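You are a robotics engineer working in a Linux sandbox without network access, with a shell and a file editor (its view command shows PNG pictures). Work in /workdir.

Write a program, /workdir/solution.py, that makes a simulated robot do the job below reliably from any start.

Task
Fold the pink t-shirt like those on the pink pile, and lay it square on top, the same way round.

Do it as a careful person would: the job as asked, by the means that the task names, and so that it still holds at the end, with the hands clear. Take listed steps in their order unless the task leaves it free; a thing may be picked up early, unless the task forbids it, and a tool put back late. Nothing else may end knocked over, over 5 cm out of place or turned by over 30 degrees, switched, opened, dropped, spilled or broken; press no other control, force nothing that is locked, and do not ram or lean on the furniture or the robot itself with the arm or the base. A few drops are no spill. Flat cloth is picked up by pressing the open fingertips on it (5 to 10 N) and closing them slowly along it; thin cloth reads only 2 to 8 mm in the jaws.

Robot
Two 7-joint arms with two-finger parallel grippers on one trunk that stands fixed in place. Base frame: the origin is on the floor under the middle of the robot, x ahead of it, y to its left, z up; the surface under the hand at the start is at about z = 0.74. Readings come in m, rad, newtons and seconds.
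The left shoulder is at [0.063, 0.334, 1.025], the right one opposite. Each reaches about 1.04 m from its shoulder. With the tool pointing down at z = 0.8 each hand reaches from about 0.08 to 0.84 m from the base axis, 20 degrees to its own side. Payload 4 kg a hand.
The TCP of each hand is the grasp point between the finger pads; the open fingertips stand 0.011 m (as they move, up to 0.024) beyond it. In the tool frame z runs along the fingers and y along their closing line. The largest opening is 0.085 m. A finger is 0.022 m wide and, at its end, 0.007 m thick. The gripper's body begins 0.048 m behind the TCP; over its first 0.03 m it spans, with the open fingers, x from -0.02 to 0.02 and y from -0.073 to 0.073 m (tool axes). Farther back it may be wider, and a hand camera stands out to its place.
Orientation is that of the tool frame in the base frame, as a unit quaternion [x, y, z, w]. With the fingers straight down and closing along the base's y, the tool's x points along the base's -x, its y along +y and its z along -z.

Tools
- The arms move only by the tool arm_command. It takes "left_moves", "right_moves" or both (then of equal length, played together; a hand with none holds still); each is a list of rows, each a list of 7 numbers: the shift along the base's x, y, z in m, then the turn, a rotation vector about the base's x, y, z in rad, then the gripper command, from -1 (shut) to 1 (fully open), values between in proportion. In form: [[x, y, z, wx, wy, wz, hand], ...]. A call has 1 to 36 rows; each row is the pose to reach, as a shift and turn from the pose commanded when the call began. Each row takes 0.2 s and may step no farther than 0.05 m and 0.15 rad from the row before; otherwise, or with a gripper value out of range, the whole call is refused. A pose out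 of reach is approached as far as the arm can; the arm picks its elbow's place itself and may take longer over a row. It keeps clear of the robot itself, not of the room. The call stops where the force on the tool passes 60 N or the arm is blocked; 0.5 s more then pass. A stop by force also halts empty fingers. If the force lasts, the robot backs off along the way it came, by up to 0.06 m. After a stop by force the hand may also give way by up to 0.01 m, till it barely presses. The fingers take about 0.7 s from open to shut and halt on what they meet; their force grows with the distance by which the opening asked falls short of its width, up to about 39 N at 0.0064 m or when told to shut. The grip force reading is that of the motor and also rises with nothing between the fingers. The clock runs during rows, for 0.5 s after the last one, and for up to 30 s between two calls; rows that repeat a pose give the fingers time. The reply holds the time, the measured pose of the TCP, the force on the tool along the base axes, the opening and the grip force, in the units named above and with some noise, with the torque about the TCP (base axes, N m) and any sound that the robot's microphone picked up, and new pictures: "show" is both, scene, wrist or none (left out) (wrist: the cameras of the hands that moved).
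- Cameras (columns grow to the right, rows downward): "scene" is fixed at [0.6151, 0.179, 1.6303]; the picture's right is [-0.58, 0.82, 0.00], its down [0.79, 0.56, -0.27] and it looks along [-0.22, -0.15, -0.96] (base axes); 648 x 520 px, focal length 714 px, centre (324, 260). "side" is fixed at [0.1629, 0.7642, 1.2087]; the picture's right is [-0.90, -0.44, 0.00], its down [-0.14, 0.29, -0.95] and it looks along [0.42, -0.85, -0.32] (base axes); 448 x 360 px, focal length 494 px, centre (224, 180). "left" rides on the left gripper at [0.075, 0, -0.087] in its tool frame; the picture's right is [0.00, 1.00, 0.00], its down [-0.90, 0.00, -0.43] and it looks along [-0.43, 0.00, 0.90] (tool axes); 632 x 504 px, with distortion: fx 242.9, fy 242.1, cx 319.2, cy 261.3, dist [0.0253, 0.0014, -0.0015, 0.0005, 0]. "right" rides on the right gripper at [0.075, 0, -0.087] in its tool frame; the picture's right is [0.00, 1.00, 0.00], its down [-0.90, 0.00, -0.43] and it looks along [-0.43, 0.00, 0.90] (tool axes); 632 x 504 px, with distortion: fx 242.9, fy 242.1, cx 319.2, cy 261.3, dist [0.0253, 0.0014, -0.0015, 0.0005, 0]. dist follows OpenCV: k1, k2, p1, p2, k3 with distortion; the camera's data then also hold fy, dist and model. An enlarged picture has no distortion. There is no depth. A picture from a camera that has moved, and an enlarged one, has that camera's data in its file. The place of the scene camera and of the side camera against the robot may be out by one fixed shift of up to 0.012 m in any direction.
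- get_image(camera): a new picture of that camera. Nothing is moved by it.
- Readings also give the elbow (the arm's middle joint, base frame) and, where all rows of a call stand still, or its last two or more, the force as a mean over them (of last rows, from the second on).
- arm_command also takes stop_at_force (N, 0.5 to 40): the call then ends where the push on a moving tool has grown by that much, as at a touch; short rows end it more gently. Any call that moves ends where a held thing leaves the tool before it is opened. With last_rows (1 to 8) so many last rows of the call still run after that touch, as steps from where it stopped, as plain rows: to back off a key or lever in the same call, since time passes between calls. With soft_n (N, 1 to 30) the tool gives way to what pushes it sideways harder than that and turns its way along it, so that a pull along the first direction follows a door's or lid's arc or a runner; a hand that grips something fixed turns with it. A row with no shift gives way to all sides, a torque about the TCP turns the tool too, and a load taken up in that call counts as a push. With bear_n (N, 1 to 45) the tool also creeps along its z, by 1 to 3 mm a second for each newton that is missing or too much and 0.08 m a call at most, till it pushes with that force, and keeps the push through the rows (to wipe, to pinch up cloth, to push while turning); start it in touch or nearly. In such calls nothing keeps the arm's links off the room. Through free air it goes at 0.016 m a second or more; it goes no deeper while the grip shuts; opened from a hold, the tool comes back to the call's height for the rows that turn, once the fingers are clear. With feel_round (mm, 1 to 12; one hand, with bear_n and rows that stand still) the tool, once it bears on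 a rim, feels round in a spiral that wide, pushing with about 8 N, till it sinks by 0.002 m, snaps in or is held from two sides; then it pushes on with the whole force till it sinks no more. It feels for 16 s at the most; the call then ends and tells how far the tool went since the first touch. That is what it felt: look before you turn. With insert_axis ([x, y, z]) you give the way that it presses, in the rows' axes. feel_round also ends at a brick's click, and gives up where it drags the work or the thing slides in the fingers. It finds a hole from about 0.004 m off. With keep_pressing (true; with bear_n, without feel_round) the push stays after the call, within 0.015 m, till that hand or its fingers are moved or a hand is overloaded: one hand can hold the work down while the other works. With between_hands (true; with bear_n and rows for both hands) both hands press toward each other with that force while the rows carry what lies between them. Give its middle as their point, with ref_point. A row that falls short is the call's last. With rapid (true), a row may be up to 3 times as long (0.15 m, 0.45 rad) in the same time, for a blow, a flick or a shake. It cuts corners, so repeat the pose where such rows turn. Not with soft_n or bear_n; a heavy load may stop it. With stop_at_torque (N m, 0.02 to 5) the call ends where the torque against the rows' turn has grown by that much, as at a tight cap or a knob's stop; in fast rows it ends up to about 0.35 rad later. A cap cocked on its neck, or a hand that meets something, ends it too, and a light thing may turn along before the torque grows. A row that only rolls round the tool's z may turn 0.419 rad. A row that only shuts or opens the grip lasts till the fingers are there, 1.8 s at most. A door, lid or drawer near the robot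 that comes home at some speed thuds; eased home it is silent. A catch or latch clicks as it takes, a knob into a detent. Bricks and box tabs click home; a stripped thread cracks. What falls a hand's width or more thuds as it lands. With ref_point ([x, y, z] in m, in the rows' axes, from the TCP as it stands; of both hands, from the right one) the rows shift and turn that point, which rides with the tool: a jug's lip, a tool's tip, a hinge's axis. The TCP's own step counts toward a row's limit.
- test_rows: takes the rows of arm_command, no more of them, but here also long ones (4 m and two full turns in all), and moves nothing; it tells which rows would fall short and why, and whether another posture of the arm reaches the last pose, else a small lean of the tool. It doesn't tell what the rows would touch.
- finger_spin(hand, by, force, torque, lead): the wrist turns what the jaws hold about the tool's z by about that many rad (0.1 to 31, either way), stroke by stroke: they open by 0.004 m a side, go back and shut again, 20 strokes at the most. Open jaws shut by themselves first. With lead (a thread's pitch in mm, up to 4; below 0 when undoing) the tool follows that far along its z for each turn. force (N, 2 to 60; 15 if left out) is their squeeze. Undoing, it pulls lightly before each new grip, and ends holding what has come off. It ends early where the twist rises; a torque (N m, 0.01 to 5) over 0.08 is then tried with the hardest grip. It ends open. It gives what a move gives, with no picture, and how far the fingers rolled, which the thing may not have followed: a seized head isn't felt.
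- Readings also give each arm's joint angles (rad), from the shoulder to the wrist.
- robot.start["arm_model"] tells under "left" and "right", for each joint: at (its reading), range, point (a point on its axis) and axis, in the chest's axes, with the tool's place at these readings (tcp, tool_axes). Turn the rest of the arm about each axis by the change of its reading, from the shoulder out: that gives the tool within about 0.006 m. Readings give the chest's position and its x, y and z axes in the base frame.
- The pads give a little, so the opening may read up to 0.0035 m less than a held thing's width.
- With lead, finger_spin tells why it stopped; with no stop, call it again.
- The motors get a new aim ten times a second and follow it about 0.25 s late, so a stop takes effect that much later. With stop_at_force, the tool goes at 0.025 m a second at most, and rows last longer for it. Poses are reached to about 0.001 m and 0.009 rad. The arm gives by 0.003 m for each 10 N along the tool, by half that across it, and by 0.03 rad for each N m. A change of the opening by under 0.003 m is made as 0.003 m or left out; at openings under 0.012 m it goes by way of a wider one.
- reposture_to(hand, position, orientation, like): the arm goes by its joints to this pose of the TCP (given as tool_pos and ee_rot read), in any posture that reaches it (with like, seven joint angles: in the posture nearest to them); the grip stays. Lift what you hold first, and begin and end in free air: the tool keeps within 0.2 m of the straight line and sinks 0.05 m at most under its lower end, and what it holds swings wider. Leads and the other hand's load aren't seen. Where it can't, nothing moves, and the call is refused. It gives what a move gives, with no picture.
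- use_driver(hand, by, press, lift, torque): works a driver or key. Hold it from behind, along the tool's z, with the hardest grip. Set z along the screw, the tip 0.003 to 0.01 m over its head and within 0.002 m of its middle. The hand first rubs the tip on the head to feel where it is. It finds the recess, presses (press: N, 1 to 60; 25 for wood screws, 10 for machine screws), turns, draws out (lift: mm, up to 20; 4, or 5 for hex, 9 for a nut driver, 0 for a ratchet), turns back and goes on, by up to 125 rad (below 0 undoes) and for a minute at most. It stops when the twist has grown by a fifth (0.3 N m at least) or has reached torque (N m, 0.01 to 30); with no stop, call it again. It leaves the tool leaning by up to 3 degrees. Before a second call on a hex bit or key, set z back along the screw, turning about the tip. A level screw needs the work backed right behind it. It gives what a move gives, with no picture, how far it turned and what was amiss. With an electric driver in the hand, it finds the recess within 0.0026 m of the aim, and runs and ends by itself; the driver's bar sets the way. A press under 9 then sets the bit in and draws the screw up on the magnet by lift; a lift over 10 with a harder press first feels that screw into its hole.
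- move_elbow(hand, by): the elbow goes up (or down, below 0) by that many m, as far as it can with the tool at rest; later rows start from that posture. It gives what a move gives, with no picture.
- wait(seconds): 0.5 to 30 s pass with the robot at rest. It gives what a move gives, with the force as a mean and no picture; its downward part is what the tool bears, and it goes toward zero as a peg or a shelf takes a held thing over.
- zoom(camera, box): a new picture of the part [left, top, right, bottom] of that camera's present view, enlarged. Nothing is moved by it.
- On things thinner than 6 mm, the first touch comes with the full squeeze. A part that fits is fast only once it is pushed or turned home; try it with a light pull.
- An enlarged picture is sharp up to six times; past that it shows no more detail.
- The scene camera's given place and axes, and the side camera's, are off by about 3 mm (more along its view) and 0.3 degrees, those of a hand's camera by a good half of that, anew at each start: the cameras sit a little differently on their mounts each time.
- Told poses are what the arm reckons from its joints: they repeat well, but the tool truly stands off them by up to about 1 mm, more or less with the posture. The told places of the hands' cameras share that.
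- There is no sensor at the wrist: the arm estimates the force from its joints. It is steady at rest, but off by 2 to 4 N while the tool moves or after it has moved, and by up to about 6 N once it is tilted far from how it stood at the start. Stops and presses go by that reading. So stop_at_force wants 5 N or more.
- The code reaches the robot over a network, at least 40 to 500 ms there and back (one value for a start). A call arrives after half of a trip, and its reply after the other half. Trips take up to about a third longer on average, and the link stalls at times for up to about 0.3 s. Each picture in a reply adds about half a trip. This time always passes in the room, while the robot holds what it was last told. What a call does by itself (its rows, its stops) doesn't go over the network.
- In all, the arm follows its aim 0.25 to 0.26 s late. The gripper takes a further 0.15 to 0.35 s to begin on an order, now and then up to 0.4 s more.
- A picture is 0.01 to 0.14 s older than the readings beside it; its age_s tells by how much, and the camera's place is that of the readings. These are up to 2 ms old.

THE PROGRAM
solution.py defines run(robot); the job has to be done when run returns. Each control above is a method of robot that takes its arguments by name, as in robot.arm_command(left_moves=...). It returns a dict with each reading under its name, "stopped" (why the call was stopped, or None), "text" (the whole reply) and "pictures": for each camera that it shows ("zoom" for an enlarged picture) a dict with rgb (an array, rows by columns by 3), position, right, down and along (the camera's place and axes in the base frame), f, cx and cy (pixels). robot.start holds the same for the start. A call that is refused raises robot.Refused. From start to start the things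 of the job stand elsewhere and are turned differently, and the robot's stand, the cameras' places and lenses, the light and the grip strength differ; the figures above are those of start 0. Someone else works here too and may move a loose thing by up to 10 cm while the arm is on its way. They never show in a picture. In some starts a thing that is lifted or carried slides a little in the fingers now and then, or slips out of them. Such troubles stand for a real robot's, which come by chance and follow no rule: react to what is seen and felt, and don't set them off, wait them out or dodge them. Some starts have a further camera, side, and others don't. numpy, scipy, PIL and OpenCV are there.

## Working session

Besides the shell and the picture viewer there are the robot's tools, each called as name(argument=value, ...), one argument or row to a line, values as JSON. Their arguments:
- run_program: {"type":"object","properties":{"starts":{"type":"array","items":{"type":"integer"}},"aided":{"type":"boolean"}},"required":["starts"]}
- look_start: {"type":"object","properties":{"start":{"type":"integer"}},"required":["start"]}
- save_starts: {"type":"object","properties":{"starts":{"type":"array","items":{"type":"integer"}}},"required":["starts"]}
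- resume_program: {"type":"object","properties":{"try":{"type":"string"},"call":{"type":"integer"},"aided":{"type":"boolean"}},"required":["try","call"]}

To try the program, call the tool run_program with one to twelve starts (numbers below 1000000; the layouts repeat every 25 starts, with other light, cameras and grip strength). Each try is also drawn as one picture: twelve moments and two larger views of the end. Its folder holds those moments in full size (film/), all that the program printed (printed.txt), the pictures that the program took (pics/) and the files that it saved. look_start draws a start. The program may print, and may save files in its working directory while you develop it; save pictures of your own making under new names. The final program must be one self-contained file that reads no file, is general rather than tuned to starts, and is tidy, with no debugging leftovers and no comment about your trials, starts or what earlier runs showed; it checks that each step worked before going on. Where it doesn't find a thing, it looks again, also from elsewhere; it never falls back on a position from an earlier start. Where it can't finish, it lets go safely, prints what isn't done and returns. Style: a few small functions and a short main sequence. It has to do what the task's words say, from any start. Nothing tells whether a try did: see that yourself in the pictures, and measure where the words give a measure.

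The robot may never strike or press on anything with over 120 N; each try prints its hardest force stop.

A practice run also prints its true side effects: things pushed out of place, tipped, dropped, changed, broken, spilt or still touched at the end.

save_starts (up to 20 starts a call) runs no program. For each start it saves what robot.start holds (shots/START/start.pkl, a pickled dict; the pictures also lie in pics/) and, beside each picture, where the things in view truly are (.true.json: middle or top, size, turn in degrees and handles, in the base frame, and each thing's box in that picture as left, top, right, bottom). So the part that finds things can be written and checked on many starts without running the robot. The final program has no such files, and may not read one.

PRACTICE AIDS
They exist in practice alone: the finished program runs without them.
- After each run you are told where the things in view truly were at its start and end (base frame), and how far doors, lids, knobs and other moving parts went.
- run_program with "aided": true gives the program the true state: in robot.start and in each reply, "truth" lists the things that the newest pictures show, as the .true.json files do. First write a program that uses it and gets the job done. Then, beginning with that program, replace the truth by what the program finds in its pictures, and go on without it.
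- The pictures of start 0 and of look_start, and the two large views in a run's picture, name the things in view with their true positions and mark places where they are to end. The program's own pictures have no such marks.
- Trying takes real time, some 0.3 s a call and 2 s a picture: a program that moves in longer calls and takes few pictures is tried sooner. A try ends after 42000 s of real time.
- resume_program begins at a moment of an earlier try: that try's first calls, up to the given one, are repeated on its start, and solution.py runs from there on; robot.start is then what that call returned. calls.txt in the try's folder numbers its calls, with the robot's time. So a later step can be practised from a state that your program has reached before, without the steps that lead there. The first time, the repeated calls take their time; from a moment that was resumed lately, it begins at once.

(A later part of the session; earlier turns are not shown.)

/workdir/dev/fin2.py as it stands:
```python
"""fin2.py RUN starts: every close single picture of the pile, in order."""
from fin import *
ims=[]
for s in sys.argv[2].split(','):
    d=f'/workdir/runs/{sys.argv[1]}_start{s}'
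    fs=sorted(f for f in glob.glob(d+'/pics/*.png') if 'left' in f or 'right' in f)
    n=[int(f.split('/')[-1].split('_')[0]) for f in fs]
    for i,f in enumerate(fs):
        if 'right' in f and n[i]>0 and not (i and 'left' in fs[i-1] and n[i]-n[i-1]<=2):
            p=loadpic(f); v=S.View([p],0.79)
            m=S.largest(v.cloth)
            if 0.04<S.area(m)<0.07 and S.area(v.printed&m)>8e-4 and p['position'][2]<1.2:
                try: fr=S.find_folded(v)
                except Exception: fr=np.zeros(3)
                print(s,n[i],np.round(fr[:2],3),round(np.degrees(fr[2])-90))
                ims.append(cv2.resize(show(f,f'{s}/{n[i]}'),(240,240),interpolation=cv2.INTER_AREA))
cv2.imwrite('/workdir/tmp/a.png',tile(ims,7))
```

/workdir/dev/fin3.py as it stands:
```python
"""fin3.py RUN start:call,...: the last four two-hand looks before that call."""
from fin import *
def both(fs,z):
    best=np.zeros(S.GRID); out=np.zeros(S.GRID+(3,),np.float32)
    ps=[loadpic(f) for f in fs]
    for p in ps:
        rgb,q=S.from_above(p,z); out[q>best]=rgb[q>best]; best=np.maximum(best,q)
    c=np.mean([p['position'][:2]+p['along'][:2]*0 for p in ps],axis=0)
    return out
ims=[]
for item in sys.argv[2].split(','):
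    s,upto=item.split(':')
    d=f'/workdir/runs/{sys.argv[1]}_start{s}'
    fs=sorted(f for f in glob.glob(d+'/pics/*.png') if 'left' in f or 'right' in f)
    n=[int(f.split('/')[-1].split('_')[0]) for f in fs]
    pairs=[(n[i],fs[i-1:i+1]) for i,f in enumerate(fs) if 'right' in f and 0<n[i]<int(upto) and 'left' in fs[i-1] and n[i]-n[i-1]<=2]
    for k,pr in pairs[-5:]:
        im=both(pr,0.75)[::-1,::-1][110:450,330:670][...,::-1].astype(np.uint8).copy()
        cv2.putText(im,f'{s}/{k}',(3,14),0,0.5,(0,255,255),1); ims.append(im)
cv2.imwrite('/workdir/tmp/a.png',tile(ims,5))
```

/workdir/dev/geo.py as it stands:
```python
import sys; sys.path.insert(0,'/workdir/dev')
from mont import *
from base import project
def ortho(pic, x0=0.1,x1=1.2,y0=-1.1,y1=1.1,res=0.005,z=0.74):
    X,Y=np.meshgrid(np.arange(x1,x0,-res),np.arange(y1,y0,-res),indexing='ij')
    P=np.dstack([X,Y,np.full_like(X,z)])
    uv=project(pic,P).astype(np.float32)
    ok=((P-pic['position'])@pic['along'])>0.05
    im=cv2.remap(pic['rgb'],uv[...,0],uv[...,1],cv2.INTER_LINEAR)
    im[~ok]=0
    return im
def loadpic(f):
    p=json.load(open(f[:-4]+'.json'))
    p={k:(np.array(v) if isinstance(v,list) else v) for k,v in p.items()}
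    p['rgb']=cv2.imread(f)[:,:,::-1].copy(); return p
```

View /workdir/tmp/a.png

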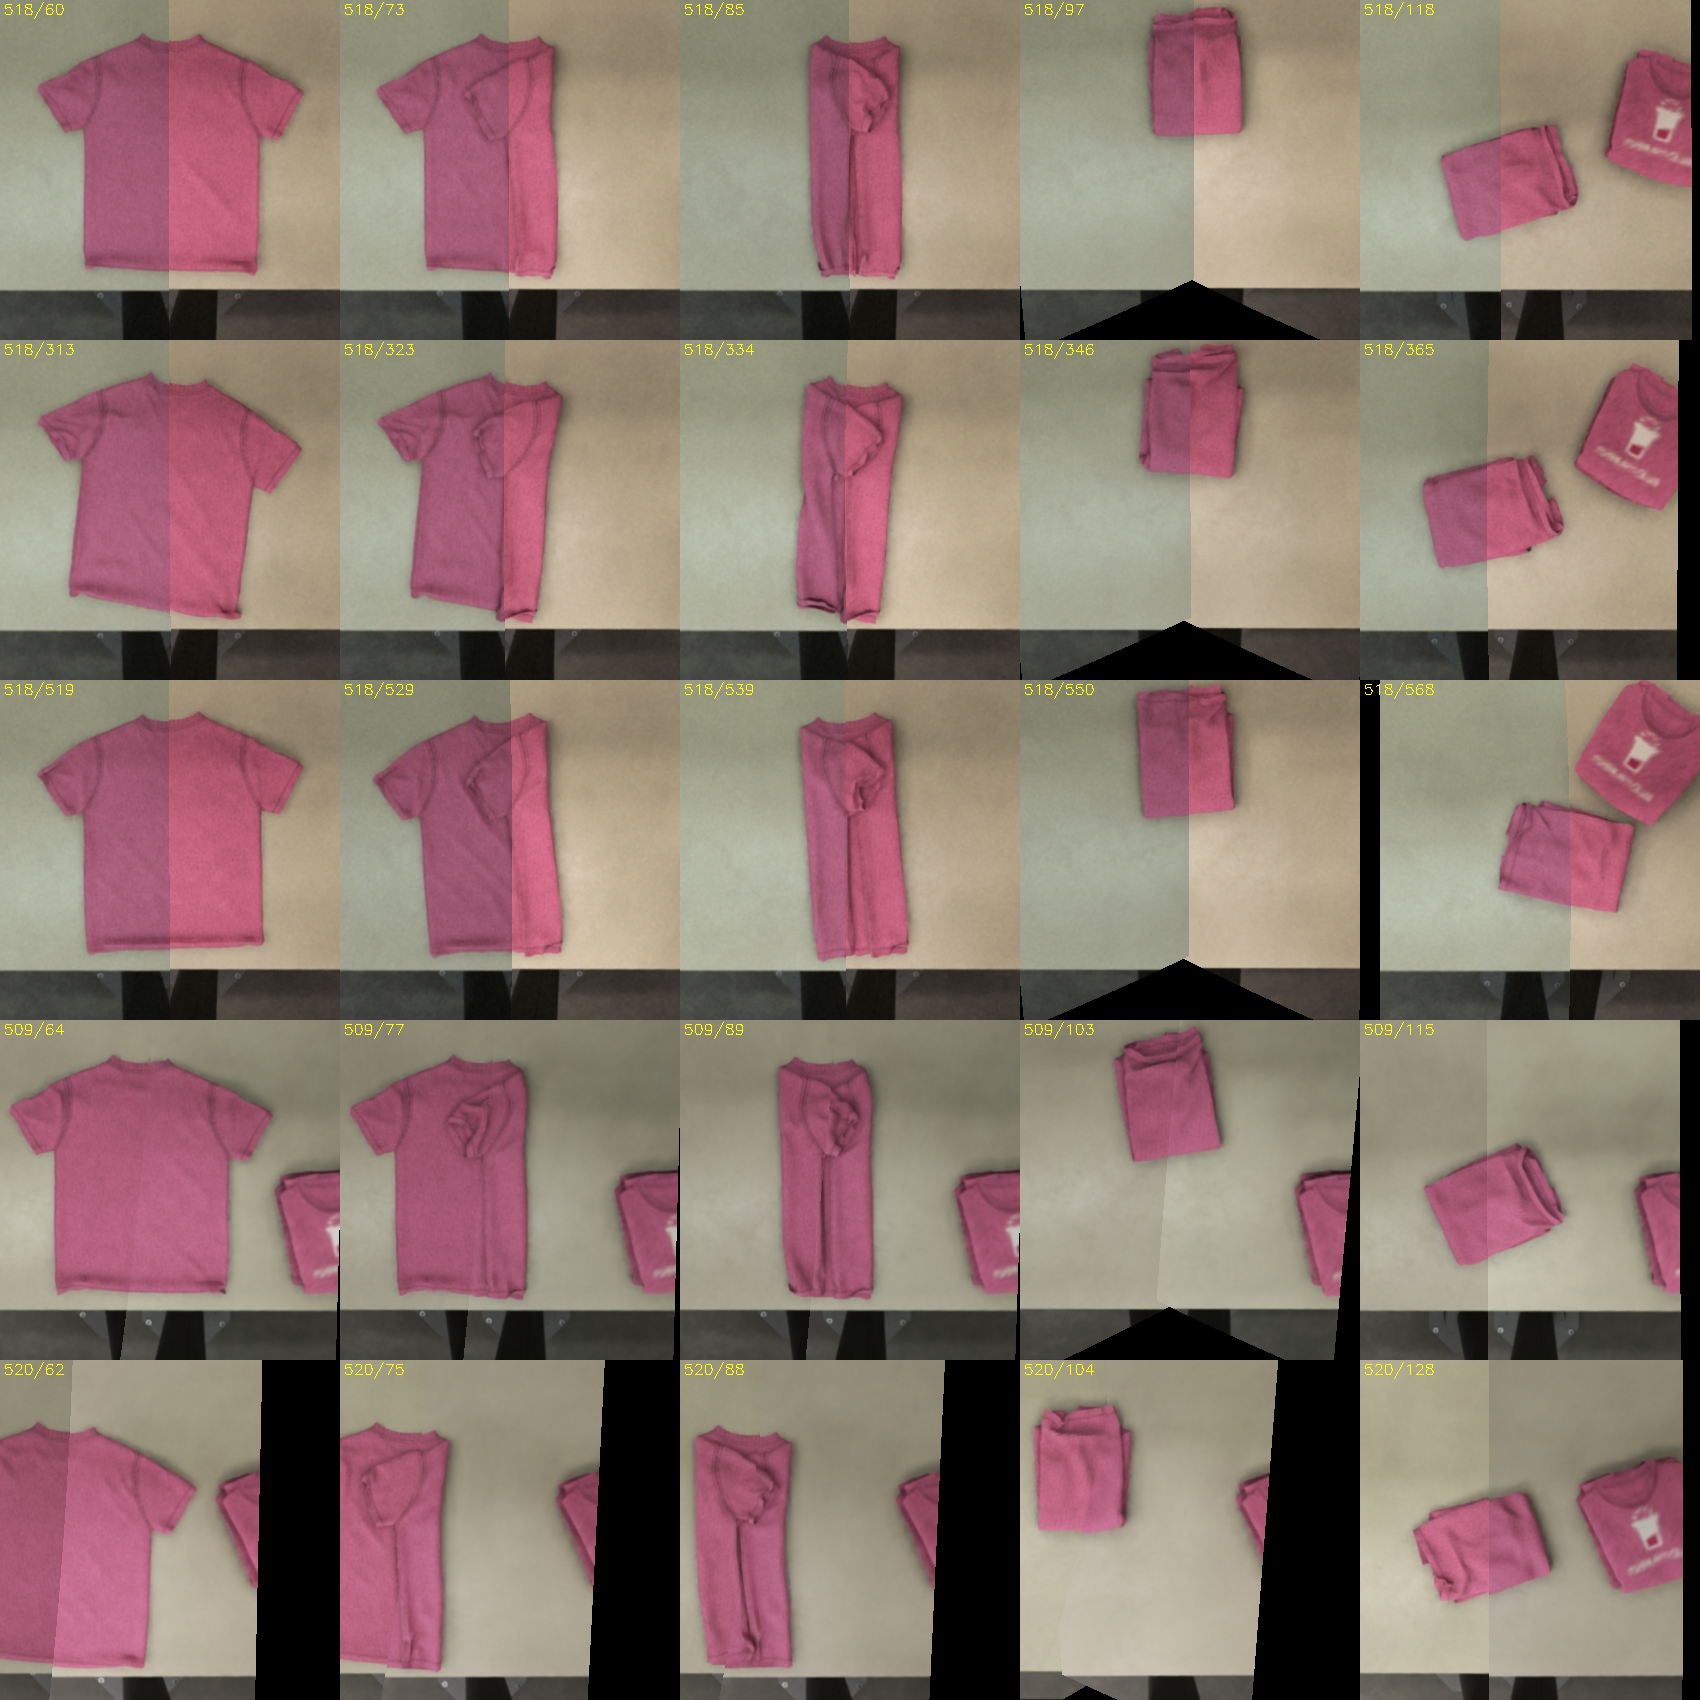

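```bash
cd /workdir && cp solution.py dev/final_026.py && python3 - <<'E'
import glob,re,ast,numpy as np
rows=[]
for f in sorted(glob.glob('runs/02[0-5]_start*/log.txt')+glob.glob('runs/019_start*/log.txt')):
    sw=st=gr=None; pile=None; pk=None
    for l in open(f):
        if l.startswith('swing'): sw=l.split()[1]
        if l.startswith('pile '): pile=re.findall(r'-?\d+\.\d+',l)[:3]
        if l.startswith('packet '): pk=re.findall(r'-?\d+\.\d+',l)[:5]
        if l.startswith('stack'): st=float(l.split()[1])
        if l.startswith('grip'): gr=l.strip()[5:]
        if l.startswith('check') and st is not None:
            v=[float(x) for x in re.findall(r'-?\d+\.\d+',l)]
            rows.append((st,f.split('/')[1][:3]+'/'+f.split('start')[1].split('/')[0],sw,pile,pk[:2],round(v[2]-v[0],3),v[0],v[2],v[4],gr)); st=None
for r in sorted(rows): print(*r)
E
```

```text
-2.127 019/218 -1.3 ['0.639', '-0.309', '-0.322'] ['0.535', '0.061'] 0.211 -0.099 0.112 0.019 0.006 0.007 [0.239, 0.588, 0.144] [0.234, 0.195, 0.053]
-2.121 020/306 -1.3 ['0.535', '-0.4', '-0.29'] ['0.413', '0.056'] 0.211 -0.103 0.108 0.005 0.006 0.007 [0.258, 0.197, 0.052] [0.262, -0.196, -0.048]
-2.069 019/206 -1.3 ['0.532', '-0.4', '-0.287'] ['0.498', '0.072'] 0.226 -0.114 0.112 0.014 0.007 0.006 [0.219, 0.496, 0.11] [0.213, 0.098, 0.025]
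-1.997 022/303 -1.3 ['0.442', '-0.475', '0.0'] ['0.447', '0.045'] 0.218 -0.101 0.117 0.005 0.006 0.007 [0.433, 0.28, 0.127] [0.432, -0.091, -0.032]
-1.994 020/318 -1.6 ['0.674', '-0.271', '-0.306'] ['0.512', '0.05'] 0.218 -0.102 0.116 0.019 0.005 0.006 [0.114, 0.497, 0.061] [0.114, 0.099, 0.016]
-1.933 022/303 -1.3 ['0.442', '-0.475', '0.0'] ['0.515', '0.049'] 0.222 -0.115 0.107 0.026 0.004 0.008 [0.359, 0.377, 0.146] [0.366, 0.001, -0.004]
-1.918 020/324 -1.3 ['0.561', '-0.34', '-0.043'] ['0.579', '0.099'] 0.208 -0.099 0.109 0.01 0.006 0.004 [0.308, 0.672, 0.214] [0.455, 0.27, 0.135]
-1.84 023/449 -1.3 ['0.559', '-0.341', '0.0'] ['0.635', '0.037'] 0.212 -0.103 0.109 0.007 0.006 0.006 [0.279, 0.881, 0.249] [0.272, 0.386, 0.108]
-1.784 024/424 -1.3 ['0.563', '-0.338', '0.0'] ['0.616', '0.042'] 0.23 -0.114 0.116 -0.007 0.004 0.006 [0.214, 0.693, 0.144] [0.211, 0.296, 0.066]
-1.752 021/3 -1.6 ['0.44', '-0.472', '-0.057'] ['0.482', '0.07'] 0.207 -0.1 0.107 -0.006 0.007 0.006 [0.133, 0.404, 0.057] [0.126, 0.097, 0.014]
-1.747 023/424 -1.3 ['0.564', '-0.338', '0.0'] ['0.604', '0.057'] 0.228 -0.114 0.114 -0.019 0.005 0.006 [0.19, 0.896, 0.164] [0.176, 0.394, 0.071]
-1.745 024/409 -1.3 ['0.503', '-0.331', '0.117'] ['0.582', '0.074'] 0.229 -0.123 0.106 -0.019 0.006 0.006 [0.297, 0.669, 0.203] [0.29, 0.28, 0.094]
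-1.722 019/209 -1.3 ['0.501', '-0.331', '0.127'] ['0.543', '0.087'] 0.222 -0.108 0.114 0.0 0.006 0.005 [0.281, 0.58, 0.162] [0.276, 0.196, 0.06]
-1.683 023/409 -1.3 ['0.502', '-0.331', '0.124'] ['0.55', '0.095'] 0.241 -0.121 0.12 0.003 0.005 0.005 [0.248, 0.692, 0.175] [0.243, 0.291, 0.072]
-1.673 023/434 -1.3 ['0.504', '-0.329', '0.124'] ['0.568', '0.076'] 0.214 -0.104 0.11 0.006 0.006 0.004 [0.233, 0.783, 0.183] [0.221, 0.293, 0.069]
-1.668 019/216 -1.3 ['0.534', '-0.356', '0.335'] ['0.434', '0.137'] 0.262 -0.134 0.128 0.123 0.002 0.006 [0.586, 0.671, 0.439] [0.434, 0.096, 0.046]
-1.609 020/309 -1.3 ['0.505', '-0.331', '0.142'] ['0.532', '0.11'] 0.211 -0.103 0.108 -0.004 0.006 0.005 [0.339, 0.67, 0.239] [0.18, 0.305, 0.06]
-1.581 023/416 -1.3 ['0.538', '-0.361', '0.322'] ['0.473', '0.092'] 0.209 -0.097 0.112 0.026 0.006 0.007 [0.343, 0.48, 0.165] [0.33, 0.099, 0.039]
-1.571 023/452 -1.3 ['0.614', '-0.382', '0.322'] ['0.585', '0.087'] 0.212 -0.098 0.114 0.004 0.006 0.005 [0.321, 0.668, 0.23] [0.319, 0.289, 0.101]
-1.566 023/416 -1.3 ['0.538', '-0.361', '0.322'] ['0.469', '0.086'] 0.203 -0.097 0.106 0.026 0.006 0.007 [0.319, 0.475, 0.165] [0.307, -0.001, 0.008]
-1.562 022/301 -1.3 ['0.432', '-0.41', '0.322'] ['0.455', '0.052'] 0.206 -0.097 0.109 0.007 0.005 0.006 [0.32, 0.389, 0.128] [0.312, -0.089, -0.026]
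-1.553 023/441 -1.3 ['0.531', '-0.356', '0.339'] ['0.461', '0.066'] 0.206 -0.099 0.107 0.009 0.006 0.006 [0.326, 0.378, 0.136] [0.319, -0.003, 0.008]
-1.55 021/2 -1.3 ['0.613', '-0.386', '0.343'] ['0.611', '0.141'] 0.222 -0.096 0.126 0.036 0.006 0.01 [0.325, 0.76, 0.258] [0.469, 0.454, 0.231]
-1.544 021/2 -1.3 ['0.613', '-0.385', '0.322'] ['0.641', '0.138'] 0.227 -0.098 0.129 0.02 0.005 0.005 [0.307, 0.876, 0.274] [0.753, 0.367, 0.343]
-1.54 022/302 -1.3 ['0.605', '-0.386', '0.343'] ['0.658', '0.144'] 0.222 -0.099 0.123 0.033 0.005 0.005 [0.322, 0.87, 0.278] [0.913, 0.369, 0.475]
-1.535 024/302 -1.3 ['0.614', '-0.385', '0.328'] ['0.561', '0.067'] 0.219 -0.107 0.112 0.001 0.004 0.005 [0.301, 0.587, 0.182] [0.284, 0.195, 0.064]
-1.523 023/416 -1.3 ['0.537', '-0.358', '0.33'] ['0.476', '0.082'] 0.211 -0.105 0.106 0.02 0.006 0.007 [0.287, 0.391, 0.113] [0.277, -0.006, 0.011]
-1.52 023/402 -1.3 ['0.616', '-0.385', '0.322'] ['0.571', '0.061'] 0.216 -0.099 0.117 0.007 0.004 0.005 [0.273, 0.582, 0.164] [0.27, 0.194, 0.061]
-1.511 019/202 -1.3 ['0.613', '-0.386', '0.322'] ['0.623', '0.127'] 0.233 -0.118 0.115 0.014 0.005 0.006 [0.266, 0.885, 0.242] [0.418, 0.461, 0.205]
-1.508 024/427 -1.3 ['0.61', '-0.387', '0.322'] ['0.583', '0.073'] 0.219 -0.104 0.115 -0.003 0.005 0.005 [0.268, 0.776, 0.212] [0.257, 0.286, 0.09]
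-1.493 021/1 -1.3 ['0.432', '-0.408', '0.331'] ['0.563', '0.08'] 0.229 -0.117 0.112 -0.007 0.005 0.005 [0.257, 0.687, 0.179] [0.254, 0.302, 0.079]
-1.485 022/302 -1.3 ['0.614', '-0.385', '0.322'] ['0.604', '0.138'] 0.244 -0.118 0.126 0.025 0.004 0.005 [0.246, 0.89, 0.219] [0.683, 0.39, 0.321]
-1.476 025/427 -1.3 ['0.611', '-0.387', '0.322'] ['0.586', '0.095'] 0.228 -0.122 0.106 -0.02 0.006 0.004 [0.224, 0.78, 0.179] [0.225, 0.393, 0.093]
-1.467 024/416 -1.3 ['0.537', '-0.359', '0.349'] ['0.472', '0.078'] 0.208 -0.098 0.11 0.013 0.007 0.007 [0.248, 0.389, 0.101] [0.243, -0.002, 0.004]
-1.436 022/302 -1.3 ['0.596', '-0.389', '0.359'] ['0.601', '0.136'] 0.207 -0.102 0.105 0.008 0.006 0.005 [0.227, 0.791, 0.179] [0.224, 0.491, 0.122]
-1.359 022/322 -1.3 ['0.605', '-0.42', '0.519'] ['0.557', '0.094'] 0.219 -0.105 0.114 -0.008 0.006 0.005 [0.308, 0.673, 0.216] [0.301, 0.292, 0.095]
-1.314 019/222 -1.3 ['0.606', '-0.421', '0.528'] ['0.63', '0.109'] 0.235 -0.116 0.119 0.02 0.005 0.006 [0.118, 0.896, 0.107] [0.273, 0.48, 0.145]
-1.313 020/304 -1.6 ['0.556', '-0.484', '0.197'] ['0.596', '-0.067'] 0.208 -0.098 0.11 0.015 0.006 0.007 [-0.058, 0.507, -0.029] [-0.062, 0.1, -0.003]
-1.192 019/221 -1.9 ['0.439', '-0.561', '0.214'] ['0.507', '-0.013'] 0.226 -0.106 0.12 0.021 0.004 0.005 [-0.166, 0.302, -0.049] [-0.162, -0.094, 0.024]
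-1.138 021/21 -1.9 ['0.409', '-0.598', '0.308'] ['0.506', '0.005'] 0.216 -0.111 0.105 -0.016 0.007 0.006 [-0.125, 0.405, -0.047] [-0.118, 0.004, 0.008]
-0.937 020/321 -1.9 ['0.419', '-0.567', '0.268'] ['0.544', '0.016'] 0.206 -0.105 0.101 0.015 0.005 0.006 [-0.366, 0.559, -0.225] [-0.366, 0.19, -0.064]
0.803 021/12 1.9 ['0.542', '-0.206', '-0.49'] ['0.443', '0.078'] 0.251 -0.09 0.161 -0.008 0.006 0.006 [0.276, -0.288, -0.085] [0.277, 0.11, 0.038]
0.901 024/5 1.9 ['0.658', '-0.248', '-0.239'] ['0.536', '0.056'] 0.227 -0.122 0.105 0.0 0.004 0.006 [0.433, 0.008, -0.007] [0.431, 0.457, 0.22]
0.902 024/14 1.9 ['0.582', '-0.214', '-0.322'] ['0.493', '0.069'] 0.199 -0.101 0.098 -0.007 0.007 0.006 [0.348, -0.284, -0.101] [0.346, 0.092, 0.032]
0.951 021/14 1.9 ['0.582', '-0.215', '-0.322'] ['0.474', '0.102'] 0.212 -0.115 0.097 -0.014 0.006 0.006 [0.298, -0.283, -0.087] [0.295, 0.012, 0.004]
0.991 021/12 1.6 ['0.542', '-0.206', '-0.478'] ['0.444', '0.122'] 0.21 -0.1 0.11 0.017 0.007 0.006 [0.097, -0.3, -0.033] [0.102, 0.002, 0.0]
1.082 022/312 1.6 ['0.539', '-0.204', '-0.478'] ['0.447', '0.09'] 0.205 -0.101 0.104 -0.003 0.006 0.006 [0.01, -0.297, -0.012] [0.008, 0.014, 0.004]
1.135 024/314 1.6 ['0.584', '-0.218', '-0.322'] ['0.491', '0.087'] 0.205 -0.101 0.104 -0.003 0.006 0.006 [0.117, -0.294, -0.033] [0.112, 0.107, 0.016]
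1.168 021/0 1.9 ['0.543', '-0.288', '-0.117'] ['0.523', '0.035'] 0.227 -0.108 0.119 0.015 0.005 0.005 [0.293, -0.001, -0.01] [0.283, 0.39, 0.102]
1.249 022/314 1.6 ['0.583', '-0.217', '-0.322'] ['0.524', '0.084'] 0.206 -0.108 0.098 0.017 0.006 0.006 [-0.004, -0.192, -0.004] [-0.008, 0.202, -0.005]
1.253 024/419 1.9 ['0.522', '-0.157', '0.127'] ['0.54', '0.158'] 0.217 -0.103 0.114 -0.002 0.006 0.004 [-2.696, 0.004, -0.007] [0.451, 0.814, 0.395]
1.263 021/11 1.6 ['0.501', '-0.196', '-0.231'] ['0.439', '0.112'] 0.217 -0.104 0.113 0.008 0.006 0.006 [0.079, -0.294, -0.03] [0.074, 0.106, 0.006]
1.279 022/315 1.3 ['0.576', '-0.345', '-0.537'] ['0.562', '-0.038'] 0.205 -0.109 0.096 -0.011 0.006 0.007 [-0.246, 0.193, -0.058] [-0.248, 0.588, -0.141]
1.279 024/7 1.6 ['0.456', '-0.209', '-0.291'] ['0.446', '0.097'] 0.205 -0.106 0.099 -0.008 0.006 0.006 [0.0, -0.301, -0.006] [0.002, 0.106, 0.002]
1.301 023/419 1.9 ['0.522', '-0.157', '0.119'] ['0.526', '0.153'] 0.207 -0.1 0.107 -0.006 0.007 0.005 [-2.751, 0.002, -0.002] [0.394, 0.837, 0.342]
1.31 023/423 1.9 ['0.582', '-0.282', '-0.104'] ['0.553', '0.026'] 0.197 -0.099 0.098 0.016 0.006 0.006 [0.154, 0.005, -0.014] [0.151, 0.497, 0.074]
1.312 022/311 1.6 ['0.499', '-0.197', '-0.203'] ['0.503', '0.126'] 0.219 -0.1 0.119 0.005 0.006 0.006 [0.058, 0.01, -0.002] [0.058, 0.503, 0.031]
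1.324 020/300 1.6 ['0.54', '-0.285', '-0.117'] ['0.608', '0.012'] 0.209 -0.102 0.107 0.014 0.006 0.006 [0.125, 0.297, 0.037] [0.13, 0.704, 0.089]
1.326 021/5 1.6 ['0.658', '-0.248', '-0.245'] ['0.525', '0.076'] 0.206 -0.109 0.097 -0.001 0.006 0.006 [-0.0, 0.004, -0.008] [-0.004, 0.507, -0.007]
1.327 021/13 1.6 ['0.538', '-0.262', '-0.165'] ['0.492', '0.042'] 0.214 -0.119 0.095 0.041 0.006 0.006 [0.082, -0.198, -0.02] [0.078, 0.212, 0.02]
1.332 020/307 1.6 ['0.457', '-0.206', '-0.298'] ['0.433', '0.096'] 0.207 -0.101 0.106 0.006 0.007 0.008 [-0.061, -0.295, 0.009] [-0.062, 0.104, -0.003]
1.369 022/313 1.6 ['0.536', '-0.26', '-0.182'] ['0.475', '0.035'] 0.203 -0.107 0.096 -0.012 0.006 0.006 [0.02, 0.006, -0.002] [0.014, 0.507, 0.01]
1.391 021/7 1.6 ['0.456', '-0.208', '-0.297'] ['0.449', '0.098'] 0.214 -0.103 0.111 -0.012 0.006 0.004 [-0.119, -0.192, 0.015] [-0.119, 0.199, -0.026]
1.395 021/13 1.6 ['0.53', '-0.261', '-0.162'] ['0.493', '0.057'] 0.212 -0.114 0.098 -0.017 0.006 0.007 [0.014, -0.297, -0.01] [0.008, 0.11, 0.002]
1.403 024/410 1.9 ['0.449', '-0.209', '0.212'] ['0.47', '0.122'] 0.217 -0.116 0.101 0.002 0.004 0.006 [-2.765, 0.006, 0.003] [0.376, 0.844, 0.336]
1.406 019/208 1.6 ['0.635', '-0.328', '-0.165'] ['0.591', '-0.051'] 0.222 -0.105 0.117 0.019 0.005 0.006 [0.004, 0.301, -0.001] [0.004, 0.709, 0.004]
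1.412 021/8 1.6 ['0.637', '-0.352', '-0.159'] ['0.585', '-0.018'] 0.223 -0.12 0.103 0.003 0.005 0.006 [-0.002, 0.303, -0.004] [-0.0, 0.601, 0.004]
1.419 020/305 1.6 ['0.656', '-0.248', '-0.239'] ['0.525', '0.062'] 0.202 -0.101 0.101 0.012 0.005 0.006 [-0.09, -0.196, 0.009] [-0.082, 0.204, -0.012]
1.427 024/13 1.6 ['0.538', '-0.26', '-0.18'] ['0.503', '0.043'] 0.209 -0.111 0.098 -0.008 0.007 0.006 [-0.036, -0.198, -0.006] [-0.042, 0.208, -0.0]
1.468 019/220 1.9 ['0.592', '-0.228', '0.322'] ['0.521', '0.089'] 0.207 -0.108 0.099 0.003 0.006 0.006 [-2.71, -0.085, -0.041] [0.422, 0.734, 0.321]
1.475 019/223 1.6 ['0.579', '-0.283', '-0.096'] ['0.569', '0.024'] 0.216 -0.113 0.103 0.006 0.006 0.006 [0.002, 0.102, -0.006] [-0.004, 0.505, 0.003]
1.492 022/320 1.9 ['0.591', '-0.23', '0.322'] ['0.486', '0.074'] 0.198 -0.098 0.1 -0.006 0.006 0.007 [-2.743, -0.269, -0.116] [0.394, 0.747, 0.313]
1.507 023/410 1.9 ['0.45', '-0.209', '0.219'] ['0.506', '0.1'] 0.212 -0.11 0.102 -0.005 0.006 0.005 [-2.858, -0.093, -0.031] [0.277, 0.77, 0.219]
1.518 022/308 1.6 ['0.639', '-0.352', '-0.153'] ['0.574', '-0.028'] 0.212 -0.106 0.106 0.003 0.004 0.004 [-0.105, 0.203, -0.033] [-0.109, 0.708, -0.071]
1.53 020/300 1.6 ['0.541', '-0.285', '-0.117'] ['0.522', '0.037'] 0.222 -0.114 0.108 0.026 0.002 0.006 [-0.078, 0.002, -0.002] [-0.081, 0.506, -0.037]
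1.571 019/220 1.9 ['0.592', '-0.228', '0.322'] ['0.552', '0.067'] 0.205 -0.097 0.108 0.027 0.006 0.004 [-2.82, -0.091, -0.037] [0.323, 0.851, 0.294]
1.588 019/210 1.9 ['0.452', '-0.208', '0.227'] ['0.439', '0.102'] 0.218 -0.115 0.103 -0.004 0.006 0.006 [-2.935, 0.01, -0.001] [0.197, 0.804, 0.162]
1.656 022/317 1.9 ['0.507', '-0.285', '0.384'] ['0.487', '0.075'] 0.213 -0.106 0.107 -0.005 0.005 0.006 [-2.843, -0.002, -0.002] [0.291, 0.88, 0.267]
1.661 020/319 1.6 ['0.524', '-0.155', '0.124'] ['0.544', '0.16'] 0.207 -0.107 0.1 0.01 0.006 0.006 [-0.12, 0.006, 0.002] [0.025, 0.501, 0.018]
1.731 019/224 1.6 ['0.559', '-0.342', '0.0'] ['0.567', '-0.009'] 0.222 -0.118 0.104 -0.007 0.006 0.006 [-0.31, 0.101, -0.038] [-0.166, 0.505, -0.08]
1.787 020/310 1.6 ['0.447', '-0.21', '0.217'] ['0.499', '0.108'] 0.205 -0.105 0.1 -0.0 0.006 0.006 [-2.989, 0.004, -0.004] [-0.011, 0.918, -0.003]
1.819 023/416 1.6 ['0.537', '-0.361', '0.328'] ['0.47', '0.053'] 0.214 -0.107 0.107 0.013 0.006 0.006 [-3.065, -0.1, -0.014] [0.072, 0.809, 0.06]
1.901 020/316 1.6 ['0.539', '-0.36', '0.33'] ['0.523', '-0.002'] 0.203 -0.097 0.106 0.007 0.006 0.006 [-3.14, 0.006, 0.004] [-0.013, 0.92, -0.006]
2.105 019/216 1.3 ['0.534', '-0.356', '0.349'] ['0.449', '0.018'] 0.23 -0.116 0.114 0.013 0.005 0.005 [-3.18, -0.002, -0.004] [-0.185, 0.785, -0.151]
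```

```bash
cd /workdir && for f in $(grep -l '^push' runs/01[4-9]_*/log.txt runs/02*/log.txt); do echo "== $f"; grep -E '^(pile|push|returned|setback|   truth \[[-0-9., ]+\] -?[0-9.]+$)' $f | cut -c1-70 | uniq | tr '\n' ';' | sed 's/   truth/T/g; s/ table[^;]*//; s/, /,/g' | cut -c1-1100; echo; done
```

```text
== runs/014_start18/log.txt
T [0.649,-0.594,0.771] -108.0;T [0.659,-0.593,0.75] -111.0;pile [0.65,-0.594,-0.322,0.772];pile [0.651,-0.593,-0.338,0.772];push 0.3;T [0.743,-0.31,0.771] -105.0;T [0.75,-0.319,0.75] -107.0;pile [0.742,-0.309,-0.264,0.772];setback forced redo;push -0.299;T [0.666,-0.573,0.771] -108.0;T [0.675,-0.577,0.75] -110.0;pile [0.666,-0.572,-0.322,0.772];pile [0.668,-0.572,-0.322,0.772];push 0.3;T [0.755,-0.288,0.771] -105.0;T [0.763,-0.298,0.75] -106.0;pile [0.755,-0.288,-0.245,0.772];push -0.297;T [0.681,-0.558,0.771] -108.0;

== runs/014_start4/log.txt
T [0.616,-0.763,0.771] -80.0;T [0.628,-0.751,0.75] -83.0;pile [0.614,-0.767,0.159,0.775];pile [0.614,-0.768,0.162,0.775];push 0.28;T [0.562,-0.492,0.771] -75.0;T [0.576,-0.49,0.75] -77.0;pile [0.564,-0.496,0.223,0.775];setback forced redo;push -0.276;T [0.611,-0.743,0.771] -80.0;T [0.625,-0.737,0.75] -82.0;setback the fingers closed on nothing;

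== runs/015_start21/log.txt
T [0.4,-0.796,0.771] -81.0;T [0.412,-0.784,0.75] -84.0;pile [0.4,-0.798,0.124,0.775];pile [0.4,-0.798,0.124,0.775];push 0.18;T [0.373,-0.622,0.771] -78.0;T [0.385,-0.617,0.75] -80.0;pile [0.374,-0.624,0.189,0.775];T [0.367,-0.623,0.771] -77.0;T [0.378,-0.618,0.75] -79.0;push -0.176;T [0.387,-0.777,0.771] -83.0;T [0.399,-0.769,0.75] -84.0;

== runs/015_start4/log.txt
T [0.616,-0.763,0.771] -80.0;T [0.628,-0.751,0.75] -83.0;pile [0.614,-0.767,0.159,0.775];setback the t-shirt would not lie flat;pile [0.613,-0.767,0.159,0.775];push 0.28;T [0.564,-0.49,0.771] -75.0;T [0.578,-0.488,0.75] -78.0;pile [0.565,-0.493,0.203,0.775];pile [0.566,-0.494,0.227,0.775];push -0.277;T [0.614,-0.745,0.771] -80.0;T [0.629,-0.735,0.75] -82.0;

== runs/017_start104/log.txt
T [0.616,-0.763,0.771] -80.0;T [0.627,-0.751,0.75] -83.0;pile [0.619,-0.764,0.165,0.77];pile [0.619,-0.763,0.168,0.77];push 0.28;T [0.561,-0.489,0.771] -74.0;T [0.575,-0.487,0.75] -78.0;pile [0.565,-0.487,0.219,0.77];pile [0.565,-0.486,0.211,0.77];T [0.557,-0.49,0.771] -74.0;T [0.572,-0.487,0.75] -77.0;push -0.282;T [0.6,-0.744,0.771] -82.0;T [0.616,-0.727,0.75] -83.0;returned [-0.004,0.022];push -0.022;T [0.598,-0.755,0.771] -85.0;T [0.614,-0.74,0.75] -85.0;returned [-0.006,0.01];

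== runs/017_start118/log.txt
T [0.649,-0.594,0.771] -108.0;T [0.659,-0.593,0.75] -111.0;pile [0.653,-0.596,-0.322,0.772];pile [0.653,-0.596,-0.322,0.772];push 0.3;T [0.736,-0.312,0.771] -104.0;T [0.744,-0.321,0.75] -106.0;pile [0.739,-0.312,-0.245,0.772];T [0.738,-0.323,0.771] -102.0;T [0.744,-0.328,0.75] -105.0;pile [0.741,-0.323,-0.211,0.772];T [0.737,-0.325,0.771] -103.0;T [0.744,-0.329,0.75] -106.0;T [0.731,-0.335,0.771] -106.0;T [0.74,-0.334,0.75] -108.0;T [0.73,-0.337,0.771] -107.0;T [0.739,-0.336,0.75] -109.0;push -0.285;T [0.68,-0.584,0.771] -105.0;T [0.689,-0.584,0.75] -107.0;returned [0.035,0.013];push -0.016;T [0.681,-0.587,0.771] -105.0;T [0.69,-0.588,0.75] -106.0;returned [0.035,0.01];

== runs/019_start208/log.txt
T [0.635,-0.353,0.771] -97.0;T [0.644,-0.357,0.75] -100.0;pile [0.637,-0.355,-0.165,0.778];pile [0.638,-0.355,-0.151,0.778];push [-0.007,0.029];T [0.632,-0.326,0.771] -98.0;T [0.641,-0.336,0.75] -100.0;pile [0.635,-0.327,-0.175,0.778];pile [0.635,-0.328,-0.165,0.778];push [0.003,-0.027];T [0.631,-0.33,0.771] -99.0;T [0.64,-0.341,0.75] -101.0;returned [-0.006,0.013];

== runs/019_start218/log.txt
T [0.649,-0.594,0.771] -108.0;T [0.659,-0.593,0.75] -111.0;pile [0.652,-0.596,-0.322,0.775];pile [0.652,-0.596,-0.322,0.775];push [-0.023,0.289];T [0.636,-0.307,0.771] -109.0;T [0.643,-0.315,0.75] -110.0;pile [0.638,-0.307,-0.356,0.775];pile [0.639,-0.309,-0.322,0.775];push [0.013,-0.287];T [0.629,-0.563,0.771] -113.0;T [0.636,-0.564,0.75] -113.0;returned [-0.022,0.027];push [-0.001,-0.026];T [0.626,-0.571,0.771] -115.0;T [0.633,-0.569,0.75] -116.0;returned [-0.027,0.018];push [-0.001,-0.016];T [0.625,-0.572,0.771] -116.0;T [0.632,-0.571,0.75] -116.0;returned [-0.028,0.015];

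== runs/019_start221/log.txt
T [0.4,-0.796,0.771] -81.0;T [0.412,-0.784,0.75] -84.0;pile [0.402,-0.797,0.124,0.77];pile [0.402,-0.797,0.122,0.77];push [0.058,0.243];T [0.437,-0.559,0.771] -77.0;T [0.447,-0.557,0.75] -80.0;pile [0.439,-0.56,0.197,0.77];pile [0.439,-0.561,0.214,0.77];push [-0.037,-0.236];T [0.408,-0.775,0.771] -79.0;T [0.424,-0.755,0.75] -80.0;returned [0.009,0.011];

== runs/020_start304/log.txt
pile [0.618,-0.764,0.165,0.775];pile [0.618,-0.765,0.168,0.775];push [-0.058,0.274];pile [0.556,-0.484,0.197,0.775];push [0.062,-0.281];returned [-0.013,-0.007];

== runs/020_start318/log.txt
pile [0.65,-0.598,-0.322,0.775];pile [0.65,-0.598,-0.322,0.775];push [0.014,0.33];pile [0.674,-0.27,-0.314,0.775];pile [0.674,-0.271,-0.306,0.775];push [-0.025,-0.328];returned [-0.016,-0.007];push [0.012,0.012];returned [-0.012,0.001];

== runs/020_start321/log.txt
pile [0.401,-0.797,0.131,0.78];pile [0.4,-0.797,0.134,0.78];push [0.034,0.227];pile [0.419,-0.566,0.25,0.78];pile [0.419,-0.567,0.268,0.78];push [-0.019,-0.23];returned [-0.005,-0.0];

== runs/021_start21/log.txt
T [0.4,-0.796,0.771] -81.0;T [0.412,-0.784,0.75] -84.0;pile [0.4,-0.797,0.124,0.775];pile [0.4,-0.798,0.128,0.775];push [0.036,0.227];T [0.418,-0.566,0.771] -76.0;T [0.428,-0.561,0.75] -78.0;pile [0.42,-0.568,0.239,0.775];pile [0.419,-0.568,0.25,0.775];setback the t-shirt slipped or caught on the way;push [-0.019,-0.229];T [0.405,-0.795,0.771] -78.0;T [0.415,-0.792,0.75] -80.0;returned [0.003,0.015];push [-0.003,-0.015];T [0.402,-0.802,0.771] -79.0;T [0.412,-0.799,0.75] -81.0;returned [0.001,0.009];pile [0.402,-0.805,0.197,0.775];push [0.027,0.208];T [0.409,-0.595,0.771] -72.0;T [0.418,-0.59,0.75] -74.0;pile [0.411,-0.598,0.322,0.775];pile [0.409,-0.598,0.308,0.775];T [0.406,-0.596,0.771] -71.0;T [0.415,-0.591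,0.75] -73.0;push [-0.007,-0.207];T [0.402,-0.804,0.771] -75.0;T [0.411,-0.8,0.75] -77.0;returned [-0.007,-0.003];
```

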